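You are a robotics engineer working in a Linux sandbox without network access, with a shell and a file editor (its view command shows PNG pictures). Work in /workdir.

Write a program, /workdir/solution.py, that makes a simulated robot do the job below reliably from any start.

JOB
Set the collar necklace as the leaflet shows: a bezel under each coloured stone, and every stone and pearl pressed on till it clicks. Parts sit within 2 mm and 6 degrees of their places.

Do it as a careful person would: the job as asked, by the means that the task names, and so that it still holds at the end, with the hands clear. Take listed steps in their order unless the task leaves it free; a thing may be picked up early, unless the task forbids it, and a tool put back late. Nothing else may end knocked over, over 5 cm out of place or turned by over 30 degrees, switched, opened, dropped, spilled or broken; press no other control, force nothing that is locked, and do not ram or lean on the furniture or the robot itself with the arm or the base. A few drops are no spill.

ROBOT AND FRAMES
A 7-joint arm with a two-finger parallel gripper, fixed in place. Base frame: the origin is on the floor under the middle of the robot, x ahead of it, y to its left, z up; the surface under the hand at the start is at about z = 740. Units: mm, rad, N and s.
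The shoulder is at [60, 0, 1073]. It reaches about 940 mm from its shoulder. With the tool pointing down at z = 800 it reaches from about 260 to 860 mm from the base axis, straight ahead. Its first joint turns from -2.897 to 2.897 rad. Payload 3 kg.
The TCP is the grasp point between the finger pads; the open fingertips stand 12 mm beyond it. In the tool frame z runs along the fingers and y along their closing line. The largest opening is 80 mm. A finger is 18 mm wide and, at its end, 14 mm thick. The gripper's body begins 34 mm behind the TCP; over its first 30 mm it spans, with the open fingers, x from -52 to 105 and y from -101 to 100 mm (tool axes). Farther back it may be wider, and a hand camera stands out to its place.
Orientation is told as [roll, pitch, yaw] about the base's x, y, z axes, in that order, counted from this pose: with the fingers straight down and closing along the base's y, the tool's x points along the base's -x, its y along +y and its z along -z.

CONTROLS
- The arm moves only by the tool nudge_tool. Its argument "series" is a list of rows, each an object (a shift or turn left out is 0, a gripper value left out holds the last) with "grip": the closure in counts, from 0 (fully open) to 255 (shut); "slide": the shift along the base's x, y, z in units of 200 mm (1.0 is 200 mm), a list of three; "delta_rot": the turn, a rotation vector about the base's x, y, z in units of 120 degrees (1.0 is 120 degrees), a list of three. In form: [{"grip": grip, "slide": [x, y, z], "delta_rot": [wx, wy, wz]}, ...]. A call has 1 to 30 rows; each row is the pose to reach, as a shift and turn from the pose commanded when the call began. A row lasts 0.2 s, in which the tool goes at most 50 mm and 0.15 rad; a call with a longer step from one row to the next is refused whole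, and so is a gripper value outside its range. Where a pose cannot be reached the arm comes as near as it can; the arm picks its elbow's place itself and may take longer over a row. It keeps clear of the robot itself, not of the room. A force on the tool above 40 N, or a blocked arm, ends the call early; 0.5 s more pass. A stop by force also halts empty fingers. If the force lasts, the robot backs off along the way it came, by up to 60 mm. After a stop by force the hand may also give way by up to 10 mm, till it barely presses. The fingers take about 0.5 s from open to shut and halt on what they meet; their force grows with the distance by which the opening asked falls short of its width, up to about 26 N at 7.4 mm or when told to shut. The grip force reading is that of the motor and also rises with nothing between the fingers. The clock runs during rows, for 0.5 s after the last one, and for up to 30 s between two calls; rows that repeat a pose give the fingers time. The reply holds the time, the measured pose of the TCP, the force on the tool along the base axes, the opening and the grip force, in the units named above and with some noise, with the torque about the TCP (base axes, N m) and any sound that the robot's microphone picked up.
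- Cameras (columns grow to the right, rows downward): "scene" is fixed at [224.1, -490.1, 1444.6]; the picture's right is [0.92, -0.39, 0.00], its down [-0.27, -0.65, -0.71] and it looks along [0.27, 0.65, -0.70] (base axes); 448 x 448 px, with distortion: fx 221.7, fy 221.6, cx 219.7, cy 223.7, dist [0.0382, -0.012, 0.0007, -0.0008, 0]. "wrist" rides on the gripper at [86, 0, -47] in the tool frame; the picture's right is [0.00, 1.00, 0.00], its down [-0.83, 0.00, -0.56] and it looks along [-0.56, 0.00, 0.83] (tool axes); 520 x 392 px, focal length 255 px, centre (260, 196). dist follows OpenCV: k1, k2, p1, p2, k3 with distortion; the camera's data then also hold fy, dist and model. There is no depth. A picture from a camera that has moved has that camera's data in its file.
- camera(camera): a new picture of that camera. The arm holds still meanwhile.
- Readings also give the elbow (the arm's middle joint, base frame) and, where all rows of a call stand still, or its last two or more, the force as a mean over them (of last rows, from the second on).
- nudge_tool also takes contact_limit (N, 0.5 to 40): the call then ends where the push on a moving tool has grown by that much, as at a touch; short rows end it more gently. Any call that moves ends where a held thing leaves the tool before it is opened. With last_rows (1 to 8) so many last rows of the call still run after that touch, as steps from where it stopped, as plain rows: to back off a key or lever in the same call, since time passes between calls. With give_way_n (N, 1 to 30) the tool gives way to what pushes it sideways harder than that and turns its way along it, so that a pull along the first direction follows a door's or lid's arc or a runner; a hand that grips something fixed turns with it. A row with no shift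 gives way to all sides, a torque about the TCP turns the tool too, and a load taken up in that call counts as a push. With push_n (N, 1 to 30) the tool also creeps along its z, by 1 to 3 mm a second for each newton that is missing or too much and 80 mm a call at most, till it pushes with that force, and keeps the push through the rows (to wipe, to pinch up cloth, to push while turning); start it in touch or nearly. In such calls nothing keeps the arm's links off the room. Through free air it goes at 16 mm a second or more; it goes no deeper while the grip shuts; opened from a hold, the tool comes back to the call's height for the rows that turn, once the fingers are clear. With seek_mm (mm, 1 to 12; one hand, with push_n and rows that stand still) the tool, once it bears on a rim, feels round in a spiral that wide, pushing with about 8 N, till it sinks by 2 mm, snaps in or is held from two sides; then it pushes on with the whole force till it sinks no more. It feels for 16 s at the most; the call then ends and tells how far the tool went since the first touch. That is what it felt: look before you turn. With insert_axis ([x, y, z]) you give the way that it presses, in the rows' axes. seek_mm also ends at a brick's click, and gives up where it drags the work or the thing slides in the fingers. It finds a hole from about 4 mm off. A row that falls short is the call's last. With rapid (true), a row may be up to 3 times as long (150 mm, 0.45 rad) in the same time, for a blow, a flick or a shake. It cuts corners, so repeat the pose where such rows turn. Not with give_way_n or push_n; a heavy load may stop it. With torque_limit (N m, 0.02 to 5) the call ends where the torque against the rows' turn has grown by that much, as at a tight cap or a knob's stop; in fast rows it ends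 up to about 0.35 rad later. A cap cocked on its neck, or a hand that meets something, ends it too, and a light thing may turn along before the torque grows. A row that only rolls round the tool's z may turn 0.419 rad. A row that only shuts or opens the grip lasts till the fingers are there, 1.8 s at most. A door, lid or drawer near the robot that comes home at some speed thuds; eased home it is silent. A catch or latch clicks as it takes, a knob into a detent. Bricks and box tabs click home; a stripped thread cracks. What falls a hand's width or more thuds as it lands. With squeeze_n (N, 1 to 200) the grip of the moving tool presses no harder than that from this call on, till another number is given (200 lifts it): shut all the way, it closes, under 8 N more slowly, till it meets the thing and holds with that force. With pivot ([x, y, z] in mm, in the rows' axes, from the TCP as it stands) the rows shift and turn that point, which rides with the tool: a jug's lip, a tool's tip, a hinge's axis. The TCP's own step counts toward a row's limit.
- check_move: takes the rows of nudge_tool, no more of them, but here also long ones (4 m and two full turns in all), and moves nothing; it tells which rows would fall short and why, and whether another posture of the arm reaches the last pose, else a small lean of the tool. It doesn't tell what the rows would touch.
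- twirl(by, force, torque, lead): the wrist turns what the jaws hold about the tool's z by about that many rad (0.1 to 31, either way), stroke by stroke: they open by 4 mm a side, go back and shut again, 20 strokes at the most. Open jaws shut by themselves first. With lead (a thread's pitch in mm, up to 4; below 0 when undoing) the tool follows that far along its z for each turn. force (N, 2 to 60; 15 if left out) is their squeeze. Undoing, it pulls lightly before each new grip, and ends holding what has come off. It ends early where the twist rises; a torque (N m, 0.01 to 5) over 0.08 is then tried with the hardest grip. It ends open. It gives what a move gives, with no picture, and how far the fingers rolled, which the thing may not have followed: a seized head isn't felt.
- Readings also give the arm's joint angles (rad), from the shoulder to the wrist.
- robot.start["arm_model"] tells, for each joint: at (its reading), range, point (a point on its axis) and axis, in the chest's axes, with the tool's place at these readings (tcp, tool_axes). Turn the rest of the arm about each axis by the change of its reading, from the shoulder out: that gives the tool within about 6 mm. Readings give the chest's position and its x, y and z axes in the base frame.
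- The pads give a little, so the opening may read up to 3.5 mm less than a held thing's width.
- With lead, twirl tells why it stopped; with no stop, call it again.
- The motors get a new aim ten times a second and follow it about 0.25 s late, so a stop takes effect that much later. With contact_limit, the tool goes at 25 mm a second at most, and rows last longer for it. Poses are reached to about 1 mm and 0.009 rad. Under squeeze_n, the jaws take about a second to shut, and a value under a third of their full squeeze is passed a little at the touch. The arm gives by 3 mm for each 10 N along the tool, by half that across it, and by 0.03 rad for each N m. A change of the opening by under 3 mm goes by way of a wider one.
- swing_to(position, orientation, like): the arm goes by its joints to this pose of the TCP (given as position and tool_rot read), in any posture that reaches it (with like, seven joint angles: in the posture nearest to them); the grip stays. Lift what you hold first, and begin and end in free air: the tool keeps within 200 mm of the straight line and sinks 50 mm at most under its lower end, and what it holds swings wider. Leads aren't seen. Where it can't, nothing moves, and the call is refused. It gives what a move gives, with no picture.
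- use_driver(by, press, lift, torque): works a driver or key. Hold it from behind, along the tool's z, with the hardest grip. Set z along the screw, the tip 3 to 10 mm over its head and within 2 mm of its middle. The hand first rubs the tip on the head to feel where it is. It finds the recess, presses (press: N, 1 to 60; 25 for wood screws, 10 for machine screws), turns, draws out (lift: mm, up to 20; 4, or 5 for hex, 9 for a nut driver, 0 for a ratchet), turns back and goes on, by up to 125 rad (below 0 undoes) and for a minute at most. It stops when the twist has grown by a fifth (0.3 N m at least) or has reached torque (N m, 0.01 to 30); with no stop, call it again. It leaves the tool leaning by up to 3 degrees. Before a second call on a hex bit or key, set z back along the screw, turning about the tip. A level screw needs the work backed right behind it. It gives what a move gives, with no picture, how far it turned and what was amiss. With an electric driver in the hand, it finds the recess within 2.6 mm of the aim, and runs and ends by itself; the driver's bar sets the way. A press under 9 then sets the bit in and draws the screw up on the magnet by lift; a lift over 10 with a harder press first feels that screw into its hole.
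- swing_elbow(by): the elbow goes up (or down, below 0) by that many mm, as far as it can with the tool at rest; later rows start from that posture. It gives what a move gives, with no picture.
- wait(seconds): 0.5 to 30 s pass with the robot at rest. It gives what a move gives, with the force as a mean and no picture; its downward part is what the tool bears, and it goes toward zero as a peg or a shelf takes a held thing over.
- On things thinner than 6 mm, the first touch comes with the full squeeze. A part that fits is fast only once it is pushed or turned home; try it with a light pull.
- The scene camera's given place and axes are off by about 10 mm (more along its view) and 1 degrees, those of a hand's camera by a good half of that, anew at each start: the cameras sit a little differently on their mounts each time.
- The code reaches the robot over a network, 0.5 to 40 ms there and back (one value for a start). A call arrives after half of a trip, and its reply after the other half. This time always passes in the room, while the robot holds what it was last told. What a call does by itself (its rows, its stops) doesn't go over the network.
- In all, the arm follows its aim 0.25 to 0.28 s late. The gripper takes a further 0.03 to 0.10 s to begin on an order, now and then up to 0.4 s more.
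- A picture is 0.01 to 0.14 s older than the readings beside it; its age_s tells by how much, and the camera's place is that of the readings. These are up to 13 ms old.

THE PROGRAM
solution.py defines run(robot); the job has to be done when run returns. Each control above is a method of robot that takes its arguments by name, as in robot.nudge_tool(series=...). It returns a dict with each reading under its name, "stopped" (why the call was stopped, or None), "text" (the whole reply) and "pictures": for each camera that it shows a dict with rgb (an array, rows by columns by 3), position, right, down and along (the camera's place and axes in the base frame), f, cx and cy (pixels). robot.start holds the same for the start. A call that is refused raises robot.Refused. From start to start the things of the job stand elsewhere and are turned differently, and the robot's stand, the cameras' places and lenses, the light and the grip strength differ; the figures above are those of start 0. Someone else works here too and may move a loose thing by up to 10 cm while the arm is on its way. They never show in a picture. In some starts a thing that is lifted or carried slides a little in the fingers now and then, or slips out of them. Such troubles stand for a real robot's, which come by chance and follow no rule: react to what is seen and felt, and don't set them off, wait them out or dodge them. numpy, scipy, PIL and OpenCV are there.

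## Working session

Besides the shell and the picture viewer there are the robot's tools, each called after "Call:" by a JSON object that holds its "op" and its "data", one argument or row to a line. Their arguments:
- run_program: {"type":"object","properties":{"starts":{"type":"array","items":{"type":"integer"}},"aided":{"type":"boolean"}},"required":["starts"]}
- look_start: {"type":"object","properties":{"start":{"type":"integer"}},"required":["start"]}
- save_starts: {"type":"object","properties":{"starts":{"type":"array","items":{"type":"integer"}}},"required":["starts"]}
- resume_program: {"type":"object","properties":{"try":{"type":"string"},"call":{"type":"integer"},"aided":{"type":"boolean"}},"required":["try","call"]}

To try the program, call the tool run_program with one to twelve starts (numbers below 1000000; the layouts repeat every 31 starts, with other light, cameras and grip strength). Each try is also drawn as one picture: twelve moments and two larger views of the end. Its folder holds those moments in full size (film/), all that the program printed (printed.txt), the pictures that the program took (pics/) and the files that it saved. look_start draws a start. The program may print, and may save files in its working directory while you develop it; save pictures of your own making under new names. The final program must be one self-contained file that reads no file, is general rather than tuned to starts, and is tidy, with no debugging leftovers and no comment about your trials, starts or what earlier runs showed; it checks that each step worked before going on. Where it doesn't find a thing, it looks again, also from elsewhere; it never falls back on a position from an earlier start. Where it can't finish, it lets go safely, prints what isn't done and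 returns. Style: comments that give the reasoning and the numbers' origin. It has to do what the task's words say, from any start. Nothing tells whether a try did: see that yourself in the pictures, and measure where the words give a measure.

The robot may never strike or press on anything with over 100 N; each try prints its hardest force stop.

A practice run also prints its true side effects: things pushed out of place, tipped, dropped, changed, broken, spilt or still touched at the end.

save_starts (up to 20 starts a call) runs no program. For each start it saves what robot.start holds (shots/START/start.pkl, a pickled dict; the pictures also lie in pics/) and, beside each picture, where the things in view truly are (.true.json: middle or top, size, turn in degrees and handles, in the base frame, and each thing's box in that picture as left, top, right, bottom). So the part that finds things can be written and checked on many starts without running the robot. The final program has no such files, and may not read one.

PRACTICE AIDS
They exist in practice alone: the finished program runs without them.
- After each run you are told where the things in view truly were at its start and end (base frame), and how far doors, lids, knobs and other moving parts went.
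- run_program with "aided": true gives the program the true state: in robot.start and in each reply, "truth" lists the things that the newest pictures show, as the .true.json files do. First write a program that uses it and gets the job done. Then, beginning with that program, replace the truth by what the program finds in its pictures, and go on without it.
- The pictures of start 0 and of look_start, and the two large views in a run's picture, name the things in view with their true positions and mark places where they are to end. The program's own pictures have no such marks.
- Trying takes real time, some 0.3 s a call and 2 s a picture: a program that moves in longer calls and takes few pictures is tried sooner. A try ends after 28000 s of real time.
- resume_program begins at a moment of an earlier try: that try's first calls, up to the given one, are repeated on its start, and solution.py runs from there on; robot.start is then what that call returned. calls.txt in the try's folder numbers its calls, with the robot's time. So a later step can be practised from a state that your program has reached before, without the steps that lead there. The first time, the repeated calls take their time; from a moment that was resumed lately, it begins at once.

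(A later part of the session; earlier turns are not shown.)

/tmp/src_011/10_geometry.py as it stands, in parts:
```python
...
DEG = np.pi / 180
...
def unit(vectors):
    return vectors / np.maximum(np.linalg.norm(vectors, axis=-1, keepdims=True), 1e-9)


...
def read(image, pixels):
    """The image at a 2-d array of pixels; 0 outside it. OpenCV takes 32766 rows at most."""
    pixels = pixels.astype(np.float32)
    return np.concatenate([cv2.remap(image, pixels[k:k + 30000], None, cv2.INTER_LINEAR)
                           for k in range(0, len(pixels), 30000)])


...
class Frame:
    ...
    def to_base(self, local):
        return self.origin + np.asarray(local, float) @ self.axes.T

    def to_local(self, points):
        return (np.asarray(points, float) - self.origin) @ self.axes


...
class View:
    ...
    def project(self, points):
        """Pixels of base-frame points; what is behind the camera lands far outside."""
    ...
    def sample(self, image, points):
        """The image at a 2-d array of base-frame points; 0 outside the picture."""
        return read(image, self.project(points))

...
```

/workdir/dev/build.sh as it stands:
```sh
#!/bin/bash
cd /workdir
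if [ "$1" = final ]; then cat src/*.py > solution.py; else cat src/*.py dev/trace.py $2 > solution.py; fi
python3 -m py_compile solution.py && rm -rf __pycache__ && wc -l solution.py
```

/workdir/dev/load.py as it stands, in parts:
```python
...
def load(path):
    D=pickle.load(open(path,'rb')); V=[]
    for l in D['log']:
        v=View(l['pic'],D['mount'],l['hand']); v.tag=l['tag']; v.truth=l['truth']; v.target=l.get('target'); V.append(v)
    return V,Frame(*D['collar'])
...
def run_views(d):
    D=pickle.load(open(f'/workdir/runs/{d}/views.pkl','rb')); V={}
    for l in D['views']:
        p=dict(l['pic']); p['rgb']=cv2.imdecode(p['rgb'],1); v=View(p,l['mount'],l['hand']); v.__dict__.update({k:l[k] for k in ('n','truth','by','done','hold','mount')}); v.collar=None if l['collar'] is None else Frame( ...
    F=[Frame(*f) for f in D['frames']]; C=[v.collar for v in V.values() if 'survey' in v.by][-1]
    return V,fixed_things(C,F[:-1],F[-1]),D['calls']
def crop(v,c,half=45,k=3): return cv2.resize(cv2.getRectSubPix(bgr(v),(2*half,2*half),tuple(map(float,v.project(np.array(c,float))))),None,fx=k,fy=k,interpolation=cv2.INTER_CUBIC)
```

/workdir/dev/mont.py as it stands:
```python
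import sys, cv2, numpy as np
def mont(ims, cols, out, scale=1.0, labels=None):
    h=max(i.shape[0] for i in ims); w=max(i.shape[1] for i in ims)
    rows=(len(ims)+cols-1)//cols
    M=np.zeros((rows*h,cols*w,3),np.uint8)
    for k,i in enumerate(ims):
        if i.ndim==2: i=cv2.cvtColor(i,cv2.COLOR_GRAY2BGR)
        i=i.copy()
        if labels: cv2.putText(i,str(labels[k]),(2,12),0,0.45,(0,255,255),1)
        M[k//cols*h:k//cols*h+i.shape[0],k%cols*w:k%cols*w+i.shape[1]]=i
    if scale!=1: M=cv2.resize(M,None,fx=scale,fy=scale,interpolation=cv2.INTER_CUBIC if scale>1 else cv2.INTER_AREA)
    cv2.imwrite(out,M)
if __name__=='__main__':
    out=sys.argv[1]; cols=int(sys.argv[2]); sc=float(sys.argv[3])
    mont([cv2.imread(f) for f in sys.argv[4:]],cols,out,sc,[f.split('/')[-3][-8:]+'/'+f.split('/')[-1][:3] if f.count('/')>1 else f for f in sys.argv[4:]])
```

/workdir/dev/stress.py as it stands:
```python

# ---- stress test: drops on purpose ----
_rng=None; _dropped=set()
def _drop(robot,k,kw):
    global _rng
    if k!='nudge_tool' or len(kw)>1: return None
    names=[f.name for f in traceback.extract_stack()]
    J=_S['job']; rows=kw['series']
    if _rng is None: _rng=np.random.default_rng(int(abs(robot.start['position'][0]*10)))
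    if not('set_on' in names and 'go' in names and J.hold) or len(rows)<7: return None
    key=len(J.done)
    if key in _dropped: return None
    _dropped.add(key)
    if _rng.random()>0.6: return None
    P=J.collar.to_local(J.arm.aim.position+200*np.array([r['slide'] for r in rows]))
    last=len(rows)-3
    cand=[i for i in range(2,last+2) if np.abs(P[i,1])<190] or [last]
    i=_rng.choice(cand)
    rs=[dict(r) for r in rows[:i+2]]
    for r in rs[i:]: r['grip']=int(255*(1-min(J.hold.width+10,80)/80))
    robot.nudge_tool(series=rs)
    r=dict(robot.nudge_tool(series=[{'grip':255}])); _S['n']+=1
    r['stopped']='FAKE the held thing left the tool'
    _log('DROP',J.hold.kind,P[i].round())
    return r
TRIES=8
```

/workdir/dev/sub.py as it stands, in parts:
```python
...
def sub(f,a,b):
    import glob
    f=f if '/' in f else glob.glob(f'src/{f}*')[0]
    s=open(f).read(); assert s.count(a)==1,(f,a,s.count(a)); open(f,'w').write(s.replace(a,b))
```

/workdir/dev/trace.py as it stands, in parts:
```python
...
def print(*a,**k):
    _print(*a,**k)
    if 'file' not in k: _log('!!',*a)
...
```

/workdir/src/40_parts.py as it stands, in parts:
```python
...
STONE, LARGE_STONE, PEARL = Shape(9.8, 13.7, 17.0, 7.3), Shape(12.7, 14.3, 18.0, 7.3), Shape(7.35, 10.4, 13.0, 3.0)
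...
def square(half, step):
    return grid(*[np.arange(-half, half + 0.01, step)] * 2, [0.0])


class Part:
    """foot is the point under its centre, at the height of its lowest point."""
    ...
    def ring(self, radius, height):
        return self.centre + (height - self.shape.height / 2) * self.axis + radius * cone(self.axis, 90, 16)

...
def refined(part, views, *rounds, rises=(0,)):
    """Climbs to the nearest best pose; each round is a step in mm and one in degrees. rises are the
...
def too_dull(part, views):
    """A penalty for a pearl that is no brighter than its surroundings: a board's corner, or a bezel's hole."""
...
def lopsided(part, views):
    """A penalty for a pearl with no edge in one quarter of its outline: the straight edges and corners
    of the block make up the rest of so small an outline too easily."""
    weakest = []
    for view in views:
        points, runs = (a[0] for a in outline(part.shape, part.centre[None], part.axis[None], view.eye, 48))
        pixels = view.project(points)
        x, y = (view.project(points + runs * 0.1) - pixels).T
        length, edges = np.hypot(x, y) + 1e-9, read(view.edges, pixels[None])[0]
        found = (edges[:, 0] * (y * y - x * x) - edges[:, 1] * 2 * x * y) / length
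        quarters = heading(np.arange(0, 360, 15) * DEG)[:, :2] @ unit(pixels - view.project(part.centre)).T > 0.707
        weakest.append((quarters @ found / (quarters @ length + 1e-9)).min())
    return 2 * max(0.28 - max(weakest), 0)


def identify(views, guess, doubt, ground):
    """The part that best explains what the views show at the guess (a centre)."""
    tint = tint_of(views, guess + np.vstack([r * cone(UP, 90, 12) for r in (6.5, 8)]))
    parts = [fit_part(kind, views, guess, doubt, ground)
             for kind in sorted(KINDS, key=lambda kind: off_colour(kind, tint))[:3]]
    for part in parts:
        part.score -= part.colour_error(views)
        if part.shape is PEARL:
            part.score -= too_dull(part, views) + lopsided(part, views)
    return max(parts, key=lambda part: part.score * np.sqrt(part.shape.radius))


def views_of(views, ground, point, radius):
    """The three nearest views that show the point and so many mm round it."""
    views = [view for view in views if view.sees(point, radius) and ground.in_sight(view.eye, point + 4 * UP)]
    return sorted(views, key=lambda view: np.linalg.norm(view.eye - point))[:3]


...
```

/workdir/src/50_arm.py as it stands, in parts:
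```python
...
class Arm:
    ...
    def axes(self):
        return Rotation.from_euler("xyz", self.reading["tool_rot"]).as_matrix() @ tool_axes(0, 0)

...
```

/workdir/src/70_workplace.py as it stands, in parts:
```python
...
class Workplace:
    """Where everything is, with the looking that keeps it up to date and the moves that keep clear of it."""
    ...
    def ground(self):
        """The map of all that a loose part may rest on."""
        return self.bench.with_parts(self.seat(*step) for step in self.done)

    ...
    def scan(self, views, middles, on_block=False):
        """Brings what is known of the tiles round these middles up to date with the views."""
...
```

```bash
cd /workdir; cat > /tmp/a.py <<'E'
exec(open('/workdir/dev/load.py').read())
for d,n,p,h in (('012_start8',308,[-106.6,-142.1,8.9],48),('012_start8',311,[-106.6,-142.1,0],112),('012_start12',817,[-135.6,-115.6,0],112),('012_start3',189,[-117.4,-53.9,0],112),('012_start14',504,[-48,-30,0],112)):
    V,G,_=run_views(d); W=Workplace(None); W.bench=G; v=V[n]; W.collar,W.done=v.collar,v.done; t0=time.time()
    W.scan([v],v.collar.to_base(p)+square(h,32)@v.collar.axes.T,h>50)
    print(d,n,round(time.time()-t0,1))
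    for q in W.loose:
        T=[t for t in v.truth if 'snap' in t['name'] or 'bezel' in t['name']]
        t=min(T,key=lambda t:np.linalg.norm(np.array(t['centre'])-q.centre)) if T else None
        print('   ',q.kind,v.collar.to_local(q.centre).round().tolist(),round(q.tilt/DEG),round(float(q.score),2),'lop',round(float(lopsided(q,[v])),2), t and (t['name'],round(np.linalg.norm(np.array(t['centre'])-q.centre),1),t['tilt']))
E
python3 /tmp/a.py
```

```text
012_start8 308 1.2
    silver bezel [-107.0, -142.0, 14.0] 67 0.46 lop 0.06 ('bezel', np.float64(1.1), 63)
012_start8 311 8.1
    teal stone [8.0, -243.0, 15.0] 2 0.78 lop 0.0 ('snap stone', np.float64(0.6), 0)
    silver bezel [-108.0, -144.0, 14.0] 63 0.64 lop 0.07 ('bezel', np.float64(1.2), 63)
    silver bezel [-71.0, -128.0, 38.0] 89 0.28 lop 0.79 ('bezel', np.float64(34.6), 0)
    silver bezel [-137.0, -33.0, 38.0] 80 0.18 lop 0.31 ('bezel', np.float64(33.7), 0)
012_start12 817 8.2
    silver bezel [-32.0, -142.0, 14.0] 88 0.24 lop 0.26 ('snap pearl', np.float64(81.5), 0)
012_start3 189 8.5
    silver bezel [-107.0, 36.0, 38.0] 46 0.95 lop 0.0 ('bezel', np.float64(9.5), 0)
    teal stone [-60.0, -176.0, 15.0] 5 0.67 lop 0.0 ('snap stone', np.float64(0.3), 0)
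    silver bezel [-14.0, -77.0, 39.0] 55 0.3 lop 0.58 ('bezel', np.float64(42.9), 0)
    silver bezel [-140.0, 51.0, 40.0] 87 0.28 lop 0.72 ('bezel', np.float64(38.2), 0)
012_start14 504 3.1
    pearl [-48.0, -84.0, 33.0] 150 0.96 lop 0.0 ('snap pearl', np.float64(2.4), 180)
```

```bash
cd /workdir; cat dev/finds.py; cat dev/sub.py; cat > /tmp/e.py <<'E'
exec(open('/workdir/dev/sub.py').read())
sub('40','''    """A penalty for a pearl with no edge in one quarter of its outline: the straight edges and corners
    of the block make up the rest of so small an outline too easily."""''','''    """A penalty for a part with no edge in one quarter of its outline: the straight edges and corners
    of the block too easily make up the rest of a pearl, or of a bezel seen edge on."""''')
sub('40','''        if part.shape is PEARL:
            part.score -= too_dull(part, views) + lopsided(part, views)
''','''        if part.shape is PEARL:
            part.score -= too_dull(part, views)
        if part.shape is PEARL or part.shape.is_bezel and part.tilt > 30 * DEG:
            part.score -= lopsided(part, views)
''')
E
python3 /tmp/e.py; python3 /tmp/a.py
```

```text
exec(open('/workdir/dev/load.py').read())
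out=[]
for d in sys.argv[2:]:
    V,G,_=run_views(d); W=Workplace(None); W.bench=G
    L=[v for v in V.values() if 'inspect' in v.by]; k=0
    for v in L:
        wide=v.eye[2]>960
        k+=1
        if not wide and k%3: continue
        W.collar,W.done,W.loose=v.collar,v.done,[]
        ax=v.axes[:,2]; mid=v.eye+ax*(v.eye[2]-750)/-ax[2]; mid=mid-0.35*(mid-v.eye)*[1,1,0]
        g=W.ground(); tiles=tiles_at(g,mid+square(128 if wide else 64,32)@v.collar.axes.T,36)
        for p in find_parts([v],g,tiles):
            if not W.is_loose(p): continue
            T=[t for t in v.truth if 'snap' in t['name'] or 'bezel' in t['name']]
            t=min(T,key=lambda t:np.linalg.norm((np.array(t['centre'])-p.centre)[:2])) if T else None
            real=t is not None and np.linalg.norm((np.array(t['centre'])-p.centre)[:2])<7
            out.append(dict(d=d,n=v.n,kind=p.kind,foot=p.foot,axis=p.axis,score=p.score,real=real and t['name'],wide=wide,full=len(v.truth)>=16))
pickle.dump(out,open(sys.argv[1],'wb')); print(len(out))
import os; os.chdir('/workdir')
def sub(f,a,b):
    import glob
    f=f if '/' in f else glob.glob(f'src/{f}*')[0]
    s=open(f).read(); assert s.count(a)==1,(f,a,s.count(a)); open(f,'w').write(s.replace(a,b))
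012_start8 308 0.9
    silver bezel [-107.0, -142.0, 14.0] 67 0.41 lop 0.06 ('bezel', np.float64(1.1), 63)
012_start8 311 7.6
    teal stone [8.0, -243.0, 15.0] 2 0.78 lop 0.0 ('snap stone', np.float64(0.6), 0)
    silver bezel [-108.0, -144.0, 14.0] 63 0.57 lop 0.07 ('bezel', np.float64(1.2), 63)
    pearl [-139.0, -140.0, 7.0] 92 0.18 lop 0.03 ('bezel', np.float64(31.8), 63)
012_start12 817 7.9
012_start3 189 7.8
    silver bezel [-107.0, 36.0, 38.0] 46 0.95 lop 0.0 ('bezel', np.float64(9.5), 0)
    teal stone [-60.0, -176.0, 15.0] 5 0.67 lop 0.0 ('snap stone', np.float64(0.3), 0)
012_start14 504 3.5
    pearl [-48.0, -84.0, 33.0] 150 0.96 lop 0.0 ('snap pearl', np.float64(2.4), 180)
```

```bash
cd /workdir; dev/build.sh x dev/stress.py
```

```text
1725 solution.py
```

Call:
{"op": "run_program", "data": {
  "starts": [8,12,3,14,5,7],
  "aided": true
}}

```text
start 8: the program ran to its end; ended at 1561 s after 849 calls; force stops 0; side effects: collar stone on the floor; picture: runs/013_start8/film.png
truly, at the start (base frame, mm): bezel middle [638.0, -59.0, 750.0], turned -55.0 degrees; bezel middle [721.0, -64.0, 750.0], turned 113.0 degrees; bezel middle [711.0, 378.0, 748.0], turned 162.0 degrees; large bezel middle [709.0, -267.0, 747.0], turned 77.0 degrees; bezel middle [682.0, -320.0, 744.0], turned 173.0 degrees; bezel middle [775.0, 422.0, 744.0], turned -46.0 degrees; bezel middle [532.0, -204.0, 750.0], turned 163.0 degrees; snap stone middle [467.0, 391.0, 749.0], turned -81.0 degrees; snap stone middle [687.0, 492.0, 755.0], turned -21.0 degrees; snap stone middle [547.0, 449.0, 755.0], turned -113.0 degrees; large snap stone middle [558.0, -319.0, 749.0], turned 63.0 degrees; snap stone middle [649.0, -128.0, 755.0], turned 93.0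 degrees; snap stone middle [727.0, 540.0, 749.0], turned -164.0 degrees; snap stone middle [481.0, -125.0, 749.0], turned -96.0 degrees; snap pearl middle [478.0, -75.0, 747.0], turned 36.0 degrees; snap pearl middle [567.0, 332.0, 753.0], turned -32.0 degrees
truly, at the end (base frame, mm): bezel middle [592.0, 216.0, 770.0], turned 86.0 degrees; bezel middle [559.0, 39.0, 770.0], turned 112.0 degrees; bezel middle [593.0, 14.0, 770.0], turned 131.0 degrees; large bezel middle [528.0, 115.0, 770.0], turned 5.0 degrees; bezel middle [536.0, 155.0, 770.0], turned 30.0 degrees; bezel middle [558.0, 191.0, 770.0], turned -85.0 degrees; bezel middle [536.0, 74.0, 770.0], turned -99.0 degrees; snap stone middle [592.0, 13.0, 778.0], turned -37.0 degrees; snap stone middle [559.0, 38.0, 778.0], turned -35.0 degrees; snap stone middle [535.0, 155.0, 778.0], turned -112.0 degrees; snap stone middle [536.0, 73.0, 778.0], turned 93.0 degrees; snap stone middle [557.0, 191.0, 778.0], turned -154.0 degrees; snap stone middle [591.0, 216.0, 778.0], turned -96.0 degrees; snap pearl middle [564.0, 91.0, 776.0], turned 36.0 degrees; snap pearl middle [593.0, 50.0, 776.0], turned 17.0 degrees; snap pearl middle [592.0, 179.0, 776.0], turned 16.0 degrees
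large gold bezel for stud 3: the part slipped out of the fingers
gold bezel for stud 5: the part slipped out of the fingers
silver bezel for stud 0: the part slipped out of the fingers
silver bezel for stud 2: the part slipped out of the fingers
silver bezel for stud 2: it is not where it was seen
silver bezel for stud 2: it is no longer there
silver bezel for stud 4: the part slipped out of the fingers
silver bezel for stud 6: it is no longer there
silver bezel for stud 6: the part slipped out of the fingers
red stone for stud 3: the part slipped out of the fingers
red stone for stud 3: none was found
red stone for stud 3: none was found
red stone for stud 3: none was found
red stone for stud 3: none was found
red stone for stud 3: none was found
red stone for stud 3: none was found
red stone for stud 3: none was found
orange stone for stud 1: the part slipped out of the fingers
purple stone for stud 0: the part slipped out of the fingers
pearl for stud 8: the part slipped out of the fingers
pearl for stud 10: the part slipped out of the fingers
Not done: red stone on stud 3.
17 of 18 parts are set.
wall 2601 sim 1560.9

start 12: the program ran to its end; ended at 1191 s after 655 calls; force stops 0; side effects: none; picture: runs/013_start12/film.png
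truly, at the start (base frame, mm): bezel middle [641.0, 387.0, 744.0], turned -126.0 degrees; bezel middle [748.0, 312.0, 744.0], turned -28.0 degrees; bezel middle [299.0, 749.0, 744.0], turned -75.0 degrees; large bezel middle [472.0, 211.0, 747.0], turned 128.0 degrees; bezel middle [693.0, 259.0, 750.0], turned 72.0 degrees; bezel middle [83.0, 648.0, 748.0], turned -170.0 degrees; bezel middle [759.0, 205.0, 744.0], turned 127.0 degrees; snap stone middle [137.0, 666.0, 755.0], turned 138.0 degrees; snap stone middle [197.0, 726.0, 755.0], turned 129.0 degrees; snap stone middle [182.0, 627.0, 755.0], turned -175.0 degrees; large snap stone middle [665.0, 198.0, 755.0], turned -2.0 degrees; snap stone middle [376.0, 276.0, 749.0], turned -60.0 degrees; snap stone middle [83.0, 573.0, 749.0], turned -100.0 degrees; snap stone middle [724.0, 79.0, 749.0], turned 156.0 degrees; snap pearl middle [597.0, 355.0, 753.0], turned 117.0 degrees; snap pearl middle [352.0, 716.0, 747.0], turned 100.0 degrees
truly, at the end (base frame, mm): bezel middle [340.0, 417.0, 770.0], turned 145.0 degrees; bezel middle [800.0, 359.0, 744.0], turned -28.0 degrees; bezel middle [336.0, 500.0, 770.0], turned 27.0 degrees; large bezel middle [363.0, 384.0, 770.0], turned 122.0 degrees; bezel middle [480.0, 358.0, 770.0], turned 22.0 degrees; bezel middle [439.0, 350.0, 770.0], turned -180.0 degrees; bezel middle [399.0, 359.0, 770.0], turned -134.0 degrees; snap stone middle [480.0, 357.0, 778.0], turned 138.0 degrees; snap stone middle [439.0, 351.0, 778.0], turned 94.0 degrees; snap stone middle [340.0, 417.0, 778.0], turned -135.0 degrees; large snap stone middle [364.0, 383.0, 779.0], turned -9.0 degrees; snap stone middle [398.0, 360.0, 778.0], turned -91.0 degrees; snap stone middle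 [390.0, 381.0, 775.0], turned -128.0 degrees; snap stone middle [336.0, 499.0, 778.0], turned 145.0 degrees; snap pearl middle [405.0, 392.0, 776.0], turned 117.0 degrees; snap pearl middle [363.0, 474.0, 776.0], turned 26.0 degrees
large gold bezel for stud 3: the part slipped out of the fingers
gold bezel for stud 1: it is no longer there
gold bezel for stud 1: the hand can't get at it
gold bezel for stud 1: the part slipped out of the fingers
gold bezel for stud 5: the hand can't get at it
gold bezel for stud 5: the hand can't get at it
gold bezel for stud 5: the hand can't get at it
gold bezel for stud 5: the hand can't get at it
gold bezel for stud 5: the hand can't get at it
gold bezel for stud 5: the hand can't get at it
gold bezel for stud 5: the hand can't get at it
gold bezel for stud 5: the hand can't get at it
silver bezel for stud 2: the part slipped out of the fingers
silver bezel for stud 4: the part slipped out of the fingers
silver bezel for stud 6: the part slipped out of the fingers
red stone for stud 3: the part slipped out of the fingers
red stone for stud 3: the bezel is no longer on its stud
teal stone for stud 2: the part slipped out of the fingers
teal stone for stud 4: the part slipped out of the fingers
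orange stone for stud 1: the part slipped out of the fingers
orange stone for stud 1: the hand can't get at it
purple stone for stud 6: the part slipped out of the fingers
pearl for stud 7: the part slipped out of the fingers
pearl for stud 10: the part slipped out of the fingers
Not done: gold bezel on stud 5.
Not done: orange stone on stud 5.
16 of 18 parts are set.
wall 1815 sim 1191.2

start 3: the program ran to its end; ended at 1093 s after 664 calls; force stops 0; side effects: none; picture: runs/013_start3/film.png
truly, at the start (base frame, mm): bezel middle [722.0, -184.0, 750.0], turned -102.0 degrees; bezel middle [619.0, 348.0, 750.0], turned -145.0 degrees; bezel middle [757.0, -127.0, 750.0], turned -154.0 degrees; bezel middle [685.0, 456.0, 747.0], turned 88.0 degrees; bezel middle [806.0, -236.0, 749.0], turned -136.0 degrees; snap stone middle [674.0, 364.0, 755.0], turned -160.0 degrees; snap stone middle [593.0, 227.0, 751.0], turned 0.0 degrees; snap stone middle [863.0, 292.0, 749.0], turned 126.0 degrees; large snap stone middle [550.0, -204.0, 749.0], turned 142.0 degrees; snap stone middle [681.0, -111.0, 755.0], turned 61.0 degrees; snap stone middle [712.0, 344.0, 755.0], turned -113.0 degrees; snap pearl middle [785.0, 374.0, 753.0], turned 63.0 degrees; snap pearl middle [800.0, 242.0, 753.0], turned -99.0 degrees; snap pearl middle [568.0, 267.0, 747.0], turned -96.0 degrees; bead board middle [700.0, 340.0, 743.0], turned -90.0 degrees; collar necklace middle [703.0, 65.0, 769.0], turned -90.0 degrees
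truly, at the end (base frame, mm): bezel middle [636.0, 104.0, 770.0], turned -64.0 degrees; bezel middle [659.0, -12.0, 770.0], turned -142.0 degrees; bezel middle [693.0, -37.0, 770.0], turned 138.0 degrees; large bezel middle [628.0, 63.0, 770.0], turned -70.0 degrees; bezel middle [636.0, 23.0, 770.0], turned -74.0 degrees; bezel middle [658.0, 140.0, 770.0], turned 39.0 degrees; bezel middle [691.0, 166.0, 770.0], turned -84.0 degrees; snap stone middle [692.0, -37.0, 778.0], turned -159.0 degrees; snap stone middle [659.0, -12.0, 778.0], turned -2.0 degrees; snap stone middle [635.0, 105.0, 778.0], turned 126.0 degrees; large snap stone middle [628.0, 64.0, 779.0], turned 143.0 degrees; snap stone middle [636.0, 23.0, 778.0], turned 21.0 degrees; snap stone middle [657.0, 140.0, 778.0], turned 123.0 degrees; snap stone middle [691.0, 165.0, 778.0], turned 133.0 degrees; snap pearl middle [664.0, 41.0, 776.0], turned -155.0 degrees; snap pearl middle [692.0, 129.0, 776.0], turned 54.0 degrees
truly, parts that move: white carton back bottom flap turns from 90 (shut) to 0 (open) degrees: 0 at the start, 0 to 0 on the way, 0 at the end; white carton front bottom flap turns from 90 (shut) to 0 (open) degrees: 0 at the start, 0 to 0 on the way, 0 at the end; white carton left bottom flap turns from 90 (shut) to 0 (open) degrees: 0 at the start, 0 to 0 on the way, 0 at the end
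gold bezel for stud 1: the part slipped out of the fingers
gold bezel for stud 5: it is not where it was seen
gold bezel for stud 5: it is not where it was seen
silver bezel for stud 0: the part slipped out of the fingers
silver bezel for stud 4: the part slipped out of the fingers
silver bezel for stud 6: the part slipped out of the fingers
teal stone for stud 4: the part slipped out of the fingers
orange stone for stud 5: the part slipped out of the fingers
pearl for stud 7: the part slipped out of the fingers
pearl for stud 8: the part slipped out of the fingers
18 of 18 parts are set.
wall 1679 sim 1093.0

start 14: the program ran to its end; ended at 1355 s after 802 calls; force stops 0; side effects: none; picture: runs/013_start14/film.png
truly, at the start (base frame, mm): bezel middle [638.0, 127.0, 748.0], turned 83.0 degrees; bezel middle [678.0, 424.0, 744.0], turned 180.0 degrees; bezel middle [282.0, 792.0, 750.0], turned 33.0 degrees; large bezel middle [653.0, 245.0, 750.0], turned 27.0 degrees; bezel middle [716.0, 326.0, 750.0], turned 162.0 degrees; bezel middle [72.0, 687.0, 744.0], turned 23.0 degrees; bezel middle [569.0, 209.0, 750.0], turned -41.0 degrees; snap stone middle [161.0, 771.0, 749.0], turned 8.0 degrees; snap stone middle [226.0, 481.0, 749.0], turned -101.0 degrees; snap stone middle [547.0, 571.0, 749.0], turned -128.0 degrees; large snap stone middle [783.0, 202.0, 749.0], turned -146.0 degrees; snap stone middle [790.0, 290.0, 751.0], turned -64.0 degrees; snap stone middle [357.0, 698.0, 755.0], turned 54.0 degrees; snap stone middle [449.0, 279.0, 749.0], turned 80.0 degrees; snap pearl middle [733.0, 163.0, 747.0], turned -21.0 degrees; collar necklace middle [451.0, 472.0, 769.0], turned -45.0 degrees
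truly, at the end (base frame, mm): bezel middle [377.0, 451.0, 770.0], turned -9.0 degrees; bezel middle [476.0, 387.0, 770.0], turned 172.0 degrees; bezel middle [371.0, 533.0, 770.0], turned 80.0 degrees; large bezel middle [401.0, 418.0, 770.0], turned -43.0 degrees; bezel middle [435.0, 395.0, 770.0], turned -60.0 degrees; bezel middle [366.0, 492.0, 770.0], turned 22.0 degrees; bezel middle [517.0, 394.0, 770.0], turned -81.0 degrees; snap stone middle [371.0, 533.0, 778.0], turned 14.0 degrees; snap stone middle [476.0, 386.0, 778.0], turned -109.0 degrees; snap stone middle [435.0, 395.0, 778.0], turned -169.0 degrees; large snap stone middle [400.0, 417.0, 779.0], turned -143.0 degrees; snap stone middle [376.0, 451.0, 778.0], turned 69.0 degrees; snap stone middle [366.0, 492.0, 778.0], turned 71.0 degrees; snap stone middle [517.0, 393.0, 778.0], turned 81.0 degrees; snap pearl middle [398.0, 509.0, 776.0], turned 179.0 degrees; snap pearl middle [441.0, 427.0, 776.0], turned -81.0 degrees
large gold bezel for stud 3: the part slipped out of the fingers
gold bezel for stud 1: the part slipped out of the fingers
gold bezel for stud 5: the part slipped out of the fingers
silver bezel for stud 2: the part slipped out of the fingers
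silver bezel for stud 6: the part slipped out of the fingers
teal stone for stud 4: the part slipped out of the fingers
orange stone for stud 5: the part slipped out of the fingers
purple stone for stud 6: the part slipped out of the fingers
purple stone for stud 6: none was found
purple stone for stud 6: it doesn't go on
pearl for stud 7: the part slipped out of the fingers
pearl for stud 9: the part slipped out of the fingers
Not done: pearl on stud 7.
17 of 18 parts are set.
wall 2108 sim 1354.9

start 5: the program ran to its end; ended at 1288 s after 716 calls; force stops 0; side effects: none; picture: runs/013_start5/film.png
truly, at the start (base frame, mm): bezel middle [636.0, 214.0, 750.0], turned 72.0 degrees; bezel middle [797.0, 278.0, 748.0], turned -56.0 degrees; bezel middle [96.0, 710.0, 744.0], turned -142.0 degrees; large bezel middle [719.0, 173.0, 750.0], turned -168.0 degrees; bezel middle [746.0, 81.0, 744.0], turned -52.0 degrees; bezel middle [168.0, 578.0, 744.0], turned 111.0 degrees; bezel middle [805.0, 346.0, 744.0], turned -113.0 degrees; snap stone middle [404.0, 736.0, 749.0], turned 51.0 degrees; snap stone middle [232.0, 803.0, 749.0], turned -94.0 degrees; snap stone middle [413.0, 669.0, 749.0], turned 166.0 degrees; large snap stone middle [525.0, 227.0, 751.0], turned -70.0 degrees; snap stone middle [682.0, 235.0, 755.0], turned -136.0 degrees; snap stone middle [381.0, 639.0, 755.0], turned -1.0 degrees; snap stone middle [882.0, 253.0, 749.0], turned -121.0 degrees; snap pearl middle [597.0, 144.0, 747.0], turned 130.0 degrees; snap pearl middle [129.0, 682.0, 747.0], turned 130.0 degrees
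truly, at the end (base frame, mm): bezel middle [469.0, 360.0, 770.0], turned 116.0 degrees; bezel middle [402.0, 458.0, 770.0], turned -36.0 degrees; bezel middle [407.0, 500.0, 770.0], turned -64.0 degrees; large bezel middle [435.0, 384.0, 770.0], turned 153.0 degrees; bezel middle [552.0, 358.0, 770.0], turned -102.0 degrees; bezel middle [511.0, 351.0, 770.0], turned 173.0 degrees; bezel middle [411.0, 418.0, 770.0], turned 103.0 degrees; snap stone middle [551.0, 357.0, 778.0], turned 50.0 degrees; snap stone middle [401.0, 458.0, 778.0], turned -77.0 degrees; snap stone middle [469.0, 360.0, 778.0], turned 164.0 degrees; large snap stone middle [434.0, 383.0, 779.0], turned -67.0 degrees; snap stone middle [411.0, 417.0, 778.0], turned -95.0 degrees; snap stone middle [510.0, 351.0, 778.0], turned -2.0 degrees; snap stone middle [407.0, 499.0, 778.0], turned -63.0 degrees; snap pearl middle [443.0, 425.0, 776.0], turned 129.0 degrees; snap pearl middle [526.0, 384.0, 776.0], turned 156.0 degrees
gold bezel for stud 1: the part slipped out of the fingers
gold bezel for stud 5: the part slipped out of the fingers
silver bezel for stud 0: the part slipped out of the fingers
silver bezel for stud 2: the part slipped out of the fingers
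silver bezel for stud 4: the part slipped out of the fingers
silver bezel for stud 6: the part slipped out of the fingers
red stone for stud 3: the part slipped out of the fingers
orange stone for stud 1: the part slipped out of the fingers
orange stone for stud 5: the part slipped out of the fingers
purple stone for stud 6: the part slipped out of the fingers
pearl for stud 7: the part slipped out of the fingers
pearl for stud 10: the part slipped out of the fingers
pearl for stud 10: the hand can't get at it
pearl for stud 10: the hand can't get at it
pearl for stud 10: the hand can't get at it
pearl for stud 10: the hand can't get at it
pearl for stud 10: the hand can't get at it
pearl for stud 10: the hand can't get at it
pearl for stud 10: the hand can't get at it
Not done: pearl on stud 10.
17 of 18 parts are set.
wall 1981 sim 1287.5

start 7: the program ran to its end; ended at 1180 s after 664 calls; force stops 0; side effects: none; picture: runs/013_start7/film.png
truly, at the start (base frame, mm): bezel middle [441.0, 98.0, 744.0], turned -77.0 degrees; bezel middle [655.0, 211.0, 750.0], turned -66.0 degrees; bezel middle [124.0, 562.0, 750.0], turned -134.0 degrees; large bezel middle [594.0, 73.0, 747.0], turned -35.0 degrees; bezel middle [321.0, 188.0, 744.0], turned 120.0 degrees; bezel middle [114.0, 445.0, 748.0], turned -55.0 degrees; bezel middle [528.0, 267.0, 750.0], turned -105.0 degrees; snap stone middle [170.0, 752.0, 749.0], turned 126.0 degrees; snap stone middle [-4.0, 526.0, 749.0], turned -57.0 degrees; snap stone middle [-17.0, 604.0, 749.0], turned -10.0 degrees; large snap stone middle [600.0, 174.0, 755.0], turned 120.0 degrees; snap stone middle [586.0, 333.0, 749.0], turned -1.0 degrees; snap stone middle [10.0, 642.0, 749.0],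 turned -107.0 degrees; snap stone middle [424.0, 213.0, 755.0], turned 133.0 degrees; snap pearl middle [179.0, 663.0, 753.0], turned 166.0 degrees; snap pearl middle [206.0, 491.0, 753.0], turned -131.0 degrees
truly, at the end (base frame, mm): bezel middle [269.0, 347.0, 770.0], turned -157.0 degrees; bezel middle [260.0, 388.0, 770.0], turned -67.0 degrees; bezel middle [265.0, 429.0, 770.0], turned -116.0 degrees; large bezel middle [292.0, 312.0, 770.0], turned -32.0 degrees; bezel middle [410.0, 287.0, 770.0], turned 71.0 degrees; bezel middle [369.0, 280.0, 770.0], turned -59.0 degrees; bezel middle [328.0, 290.0, 770.0], turned -25.0 degrees; snap stone middle [410.0, 287.0, 778.0], turned 126.0 degrees; snap stone middle [368.0, 280.0, 778.0], turned -167.0 degrees; snap stone middle [269.0, 347.0, 778.0], turned 30.0 degrees; large snap stone middle [293.0, 312.0, 779.0], turned 115.0 degrees; snap stone middle [328.0, 289.0, 778.0], turned 30.0 degrees; snap stone middle [260.0, 387.0, 778.0], turned -48.0 degrees; snap stone middle [266.0, 429.0, 778.0], turned 134.0 degrees; snap pearl middle [334.0, 321.0, 776.0], turned 116.0 degrees; snap pearl middle [301.0, 354.0, 776.0], turned 66.0 degrees
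gold bezel for stud 5: it is no longer there
gold bezel for stud 5: the part slipped out of the fingers
silver bezel for stud 6: the part slipped out of the fingers
red stone for stud 3: the part slipped out of the fingers
red stone for stud 3: a purple stone leaves no room for the fingers
orange stone for stud 1: the part slipped out of the fingers
orange stone for stud 5: the part slipped out of the fingers
purple stone for stud 0: the part slipped out of the fingers
pearl for stud 7: the part slipped out of the fingers
pearl for stud 7: the hand can't get at it
pearl for stud 9: the part slipped out of the fingers
pearl for stud 10: the hand can't get at it
pearl for stud 10: the hand can't get at it
pearl for stud 10: the hand can't get at it
pearl for stud 10: the hand can't get at it
pearl for stud 10: the hand can't get at it
pearl for stud 10: the hand can't get at it
pearl for stud 10: the hand can't get at it
pearl for stud 10: the hand can't get at it
Not done: pearl on stud 10.
17 of 18 parts are set.
wall 1901 sim 1179.9
```

```bash
cd /workdir; grep -n "can't get at\|no longer on its" runs/013_start12/log.txt | head -4; grep -n -B7 -m1 "stud 5: the hand can't get at" runs/013_start12/log.txt | cut -c1-260; echo; grep -B9 -m1 "stud 10: the hand can't get at" runs/013_start5/log.txt | cut -c1-260; echo;  grep -B9 -m1 "stud 7: the hand can't get at" runs/013_start7/log.txt | cut -c1-260; grep -h "leaflet\|board" runs/013_start12/log.txt | head -3
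```

```text
66:[  78  140.5] !! gold bezel for stud 1: the hand can't get at it
100:[ 112  205.1] !! gold bezel for stud 5: the hand can't get at it
106:[ 115  215.7] !! gold bezel for stud 5: the hand can't get at it
112:[ 118  226.5] !! gold bezel for stud 5: the hand can't get at it
93-[ 107  199.3]   pressed True off [0.1, -0.9, -0.5] [-83.2, -76.5, 38.0] yaw 0 lean -0 TRUE bezel d=[0.3, -1.1, 0.5] tilt=0 z=[766.0, 774.0]
94-[ 110  201.9]   flat True [0.2, -0.9, 0.6] gold bezel [-82.2, -77.0, 30.1] tilt 3 sc 0.87 TRUE bezel d=[0.0, -0.1, -0.1] tilt=0 z=[766.0, 774.0]
95-[ 110  201.9] == gold bezel 5
96-[ 112  205.1]   inspect [177.7, -327.6, 4.7] 150 1 cpu 0.5 [('gold bezel', 0.77, 4)]
97-[ 112  205.1]   grasp  None
98-[ 112  205.1]   grasp FINE None
99-[ 112  205.1]   grasp FINE None
100:[ 112  205.1] !! gold bezel for stud 5: the hand can't get at it

[ 656 1129.4] DROP pearl [-47.  64.  72.]
[ 657 1129.4]    call {} pos [-47.8, 64.1, 73.9] F [0.0, 0.4, -0.2] w 0.2 16.7 heard None | FAKE the held thing left the tool
[ 657 1133.3] !! pearl for stud 10: the part slipped out of the fingers
[ 660 1137.1]   inspect [-47.8, 64.1, 0.0] 250 1 cpu 7.9 [('pearl', 0.97, 150)]
[ 662 1146.8]   inspect [-78.3, 229.2, 0.0] 250 1 cpu 3.0 [('pearl', 0.97, 150)]
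[ 662 1146.8] == pearl 10
[ 664 1151.6]   inspect [-55.2, 80.9, 33.0] 150 1 cpu 3.3 [('pearl', 1.02, 144)]
[ 664 1151.6]   grasp  None
[ 664 1151.6]   grasp FINE None
[ 664 1151.6] !! pearl for stud 10: the hand can't get at it

[ 443  723.4]    call {} pos [-45.8, 43.4, 74.3] F [-0.5, -0.1, 0.4] w 0.0 28.6 heard None | FAKE the held thing left the tool
[ 443  726.1] !! pearl for stud 7: the part slipped out of the fingers
[ 446  729.3]   inspect [-45.8, 43.4, 0.0] 250 1 cpu 5.6 [('pearl', 0.76, 99)]
[ 448  736.7]   inspect [-45.8, 202.7, 0.0] 250 1 cpu 5.6 [('pearl', 0.91, 90)]
[ 448  736.7] == pearl 7
[ 450  743.8]   inspect [-26.1, 112.7, 33.4] 150 1 cpu 1.9 [('pearl', 0.73, 114)]
[ 450  743.8]   grasp  None
[ 450  743.8]   grasp FINE None
[ 450  743.8]   grasp FINE None
[ 450  743.8] !! pearl for stud 7: the hand can't get at it
[  16   23.9] leaflet [142.0, -32.5, 0.0] 0.19
[  34   44.9] board [-39.0, -256.0, 0.0] 0.11
[  34   44.9] board [-38.2, 275.5, 0.0] 0.14
```

```bash
cd /workdir; awk '/== pearl 7/{p=1} /== pearl 8/{p=0} p' runs/013_start14/log.txt | grep -v "call\|collar\|     " | cut -c1-220 | head -70
```

```text
[ 555  945.6] == pearl 7
[ 557  947.7]   inspect [-134.0, 156.0, 8.1] 150 1 cpu 1.3 [('pearl', 0.73, 101)]
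[ 557  947.7]   grasp  ('[-132.2, 160.9, 16.0] yaw 77 lean -36', 8.0)
[ 559  952.7]   study pearl [-134.0, 155.5, 9.9] tilt 93 sc 0.43 TRUE snap pearl d=[1.0, -1.0, -2.8] tilt=90 z=[740.0, 754.0] 2
[ 561  956.1]   study pearl [-133.8, 155.7, 8.3] tilt 92 sc 0.50 TRUE snap pearl d=[1.0, -1.2, -1.2] tilt=90 z=[740.0, 754.0] 3
[ 561  956.1]   grasp  ('[-133.2, 159.8, 20.2] yaw 81 lean -44', 8.0)
[ 564  963.7]   holds 14.0 off [-4.4, 0.0, 11.0] axis [-0.75, -0.01, -0.66] true=False
[ 564  963.7]   set down [-99.0, 203.8, 22.8] yaw 11 lean 26
[ 568  972.4] == pearl 7
[ 570  974.9]   inspect [-90.4, 205.6, 12.5] 150 1 cpu 0.7 [('pearl', 0.88, 165)]
[ 570  974.9]   grasp  ('[-94.8, 204.4, 23.5] yaw 15 lean 29', 8.0)
[ 572  977.9]   study pearl [-91.9, 205.4, 12.5] tilt 175 sc 0.76 TRUE snap pearl d=[0.1, -0.0, 0.6] tilt=171 z=[745.0, 760.0] 2
[ 574  980.0]   study pearl [-91.9, 205.6, 12.5] tilt 174 sc 0.78 TRUE snap pearl d=[0.2, -0.2, 0.6] tilt=171 z=[745.0, 760.0] 3
[ 574  980.0]   grasp  ('[-94.8, 205.6, 23.5] yaw 0 lean 29', 8.0)
[ 578  986.3]   holds 14.3 off [2.5, -0.0, 10.3] axis [0.57, 0.0, 0.82] true=False
[ 578  986.3]   set down [-82.3, 250.6, 22.0] yaw 0 lean -36
[ 582  993.6] == pearl 7
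[ 584  996.3]   inspect [-90.4, 250.6, 12.5] 150 1 cpu 0.6 [('pearl', 0.87, 1), ('pearl', 0.81, 95), ('pearl', 0.66, 5)]
[ 584  996.3]   grasp  ('[-82.6, 252.0, 22.0] yaw 4 lean -36', 8.0)
[ 586  999.3]   study pearl [-86.0, 252.1, 13.6] tilt 94 sc 0.78 TRUE snap pearl d=[-1.7, -2.0, -0.5] tilt=90 z=[746.0, 760.0] 2
[ 588 1002.1]   study pearl [-86.0, 252.0, 13.5] tilt 93 sc 0.71 TRUE snap pearl d=[-1.8, -2.0, -0.4] tilt=90 z=[746.0, 760.0] 3
[ 588 1002.1]   grasp  ('[-82.4, 252.2, 22.0] yaw 2 lean -36', 8.0)
[ 591 1008.7]   holds 14.3 off [-2.4, 0.0, 8.9] axis [-0.84, -0.0, -0.55] true=False
[ 591 1008.7]   set down [-81.4, 296.4, 22.3] yaw -8 lean 26
[ 595 1016.4] == pearl 7
[ 597 1019.0]   inspect [-75.4, 295.6, 12.5] 150 1 cpu 1.0 [('pearl', 0.92, 171), ('pearl', 0.82, 2)]
[ 597 1019.0]   grasp  ('[-77.2, 294.3, 21.9] yaw -32 lean -44', 8.0)
[ 599 1023.1]   study pearl [-81.4, 296.7, 12.5] tilt 178 sc 0.91 TRUE snap pearl d=[-0.1, -0.5, 0.6] tilt=180 z=[746.0, 759.0] 2
[ 601 1026.5]   study pearl [-81.3, 297.1, 12.5] tilt 175 sc 0.84 TRUE snap pearl d=[0.0, -0.9, 0.6] tilt=180 z=[746.0, 759.0] 3
[ 601 1026.5]   grasp  ('[-84.1, 297.8, 23.5] yaw -15 lean 29', 8.0)
[ 607 1034.9]   holds 13.7 off [2.5, -0.0, 11.4] axis [0.43, 0.06, 0.9] true=False
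[ 607 1034.9]   set down [-81.1, 293.1, 21.9] yaw -15 lean -43
[ 611 1042.9] == pearl 7
[ 613 1045.8]   inspect [-90.4, 295.6, 12.5] 150 1 cpu 0.9 [('pearl', 0.82, 94), ('pearl', 0.82, 2)]
[ 613 1045.8]   grasp  ('[-82.7, 295.0, 21.9] yaw -16 lean -44', 8.0)
[ 615 1049.4]   study pearl [-84.7, 295.5, 13.6] tilt 94 sc 0.79 TRUE snap pearl d=[-1.7, -1.3, -0.5] tilt=90 z=[746.0, 760.0] 2
[ 617 1052.4]   study pearl [-86.6, 296.1, 13.4] tilt 90 sc 0.71 TRUE snap pearl d=[0.1, -0.3, -0.3] tilt=90 z=[746.0, 760.0] 3
[ 617 1052.4]   grasp  ('[-89.4, 296.9, 23.5] yaw -16 lean 29', 8.0)
[ 620 1058.2]   holds 14.1 off [2.7, -0.0, 10.9] axis [0.87, 0.0, -0.48] true=False
[ 620 1058.2]   set down [-82.2, 293.2, 22.3] yaw -16 lean -36
[ 624 1065.0] == pearl 7
[ 626 1067.8]   inspect [-90.4, 295.6, 12.5] 150 1 cpu 1.0 [('pearl', 0.81, 3), ('pearl', 0.79, 1)]
[ 626 1067.8]   grasp  ('[-85.9, 294.2, 21.4] yaw 0 lean -3', 8.0)
[ 628 1070.5]   study pearl [-86.2, 294.2, 12.7] tilt 1 sc 0.82 TRUE snap pearl d=[-0.6, -0.4, 0.4] tilt=0 z=[746.0, 759.0] 2
[ 628 1070.5]   grasp  ('[-86.0, 294.2, 21.2] yaw 0 lean -1', 8.0)
[ 632 1076.3]   holds 13.7 off [-1.2, -0.0, 8.5] axis [0.0, -0.01, -1.0] true=True
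[ 633 1076.3] DROP pearl [-48. -65.  72.]
[ 634 1080.2] !! pearl for stud 7: the part slipped out of the fingers
[ 637 1084.0]   inspect [-46.5, -65.4, 0.0] 250 1 cpu 7.2 [('pearl', 0.85, 93)]
[ 639 1093.0]   inspect [-65.4, 101.8, 0.0] 250 1 cpu 5.9 [('pearl', 0.85, 93)]
[ 639 1093.0] == pearl 7
[ 641 1100.7]   inspect [-69.7, -43.8, 35.5] 150 1 cpu 2.4 [('pearl', 0.72, 93)]
[ 641 1100.7]   grasp  ('[-67.5, -41.7, 43.3] yaw 52 lean -20', 4.4)
[ 643 1106.1]   study pearl [-70.6, -44.9, 34.7] tilt 90 sc 0.59 TRUE snap pearl d=[-0.3, 0.2, -1.6] tilt=90 z=[763.0, 783.0] 2
[ 645 1109.7]   study pearl [-69.3, -43.2, 35.3] tilt 90 sc 0.45 TRUE snap pearl d=[-0.1, -1.9, -2.2] tilt=90 z=[763.0, 783.0] 3
[ 645 1109.7]   grasp  ('[-67.3, -41.2, 46.8] yaw 45 lean -28', 8.0)
[ 649 1118.0]   holds 13.5 off [-3.4, 0.0, 12.3] axis [-0.88, 0.11, -0.47] true=False
[ 649 1118.0]   set down [-112.8, -209.6, 24.6] yaw 35 lean 29
[ 653 1125.3] == pearl 7
[ 655 1128.2]   inspect [-105.4, -204.4, 12.5] 150 1 cpu 0.8 [('pearl', 0.91, 177)]
[ 655 1128.2]   grasp  ('[-110.1, -205.3, 23.5] yaw 0 lean 29', 8.0)
[ 657 1131.2]   study pearl [-107.2, -205.1, 12.5] tilt 178 sc 0.89 TRUE snap pearl d=[0.0, -0.4, 0.6] tilt=180 z=[746.0, 759.0] 2
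[ 659 1134.0]   study pearl [-107.4, -204.9, 12.5] tilt 178 sc 0.78 TRUE snap pearl d=[0.3, -0.4, 0.6] tilt=180 z=[746.0, 759.0] 3
[ 659 1134.0]   grasp  ('[-109.9, -206.4, 23.5] yaw 30 lean 29', 8.0)
[ 663 1140.1]   holds 14.2 off [2.3, -0.0, 11.3] axis [0.45, 0.02, 0.89] true=False
[ 663 1140.1]   set down [-96.0, -249.4, 21.9] yaw 0 lean -43
```

```bash
cd /workdir; cat dev/mont.py; cat > /tmp/b.py <<'E'
exec(open('/workdir/dev/load.py').read())
V,G,_=run_views('013_start14')
ims=[]
for ns,p in (((557,559,561),[-133,154.5,7]),((584,586,588),[-87.8,250,13]),((613,615,617),[-86.5,295.8,13]),((641,643,645),[-69.4,-45,33])):
    for n in ns:
        v=V[n]; c=v.collar.to_base(p); im=crop(v,c,28,4); cv2.putText(im,str(n),(3,14),0,0.5,(0,255,0),1); ims.append(im)
cv2.imwrite('/workdir/view/p.png',np.vstack([np.hstack(ims[:6]),np.hstack(ims[6:])]))
E
python3 /tmp/b.py
```

```text
import sys, cv2, numpy as np
def mont(ims, cols, out, scale=1.0, labels=None):
    h=max(i.shape[0] for i in ims); w=max(i.shape[1] for i in ims)
    rows=(len(ims)+cols-1)//cols
    M=np.zeros((rows*h,cols*w,3),np.uint8)
    for k,i in enumerate(ims):
        if i.ndim==2: i=cv2.cvtColor(i,cv2.COLOR_GRAY2BGR)
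        i=i.copy()
        if labels: cv2.putText(i,str(labels[k]),(2,12),0,0.45,(0,255,255),1)
        M[k//cols*h:k//cols*h+i.shape[0],k%cols*w:k%cols*w+i.shape[1]]=i
    if scale!=1: M=cv2.resize(M,None,fx=scale,fy=scale,interpolation=cv2.INTER_CUBIC if scale>1 else cv2.INTER_AREA)
    cv2.imwrite(out,M)
if __name__=='__main__':
    out=sys.argv[1]; cols=int(sys.argv[2]); sc=float(sys.argv[3])
    mont([cv2.imread(f) for f in sys.argv[4:]],cols,out,sc,[f.split('/')[-3][-8:]+'/'+f.split('/')[-1][:3] if f.count('/')>1 else f for f in sys.argv[4:]])
```

View /workdir/view/p.png

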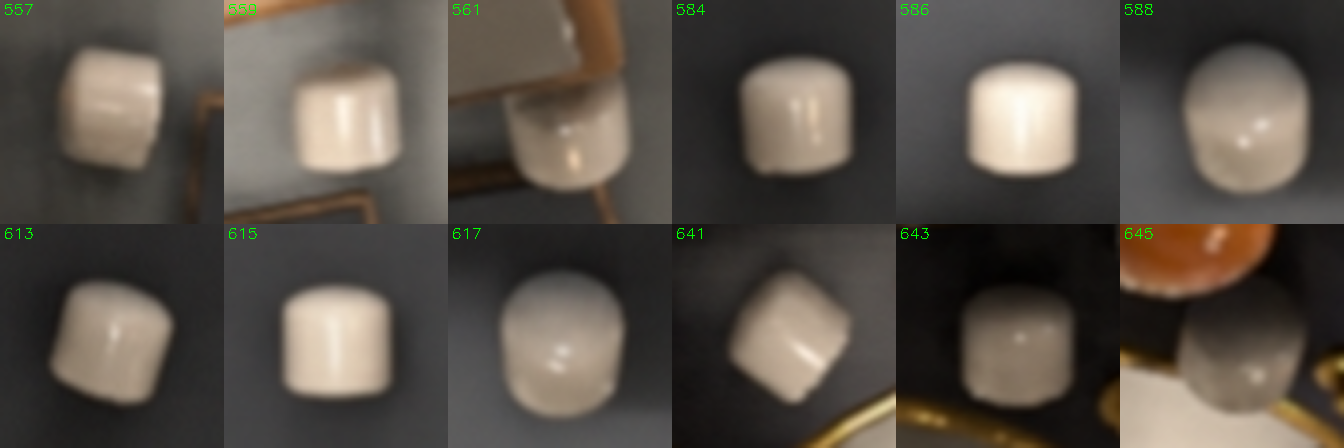

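```bash
cd /workdir; cat > dev/ends.py <<'E'
exec(open('/workdir/dev/load.py').read())
cases=[]
for d in sorted(os.path.basename(p) for p in glob.glob('/workdir/runs/01[1-9]_start*')):
    try: V,G,_=run_views(d)
    except Exception as e: continue
    ns=list(V)
    for i,n in enumerate(ns):
        v=V[n]
        if v.by[-3:-1]==['pick','see']:
            views=[V[k] for k in ns[i-2:i+1]]
            T=[t for t in v.truth if 'snap' in t['name'] and t['tilt']>45]
            if not T: continue
            t=min(T,key=lambda t:np.linalg.norm(v.project(np.array(t['centre'],float))-[260,196]))
            W=Workplace(None); W.bench=G; W.collar,W.done=v.collar,v.done; g=W.ground(); c=np.array(t['centre'],float)
            views=[w for w in views if views_of([w],g,c,8)]
            if not views: continue
            p=identify(views,c,4,g)
            out=[]
            for s in (1,-1):
                q=refined(Part(p.kind,p.foot,s*p.axis),views,(0.6,5),(0.25,2.5),(0.12,1.2))
                ev=[]
                for w in views:
                    facing=np.clip(-2.5*unit(w.eye-q.centre)@q.axis-0.75,0,1)
                    hole,face=np.median(w.sample(w.rgb,np.array([q.ring(1.2,0),q.ring(5.3,0)])).max(2),1)
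                    if facing>0: ev.append((round(float(facing),1),round(float(hole/(face+1)),2)))
                out.append(f"sc {q.score:.2f} err {np.linalg.norm((q.centre-c)[:2]):.1f} tilt {q.tilt/DEG:.0f} {ev}")
            print(d[1:3]+d[9:],n,p.kind[:6],t['tilt'],'|',' | '.join(out))
E
python3 dev/ends.py > /tmp/ends.txt; wc -l /tmp/ends.txt; grep -v " 1[5-8][0-9] |" /tmp/ends.txt | cut -c1-170
```

```text
0 /tmp/ends.txt
```

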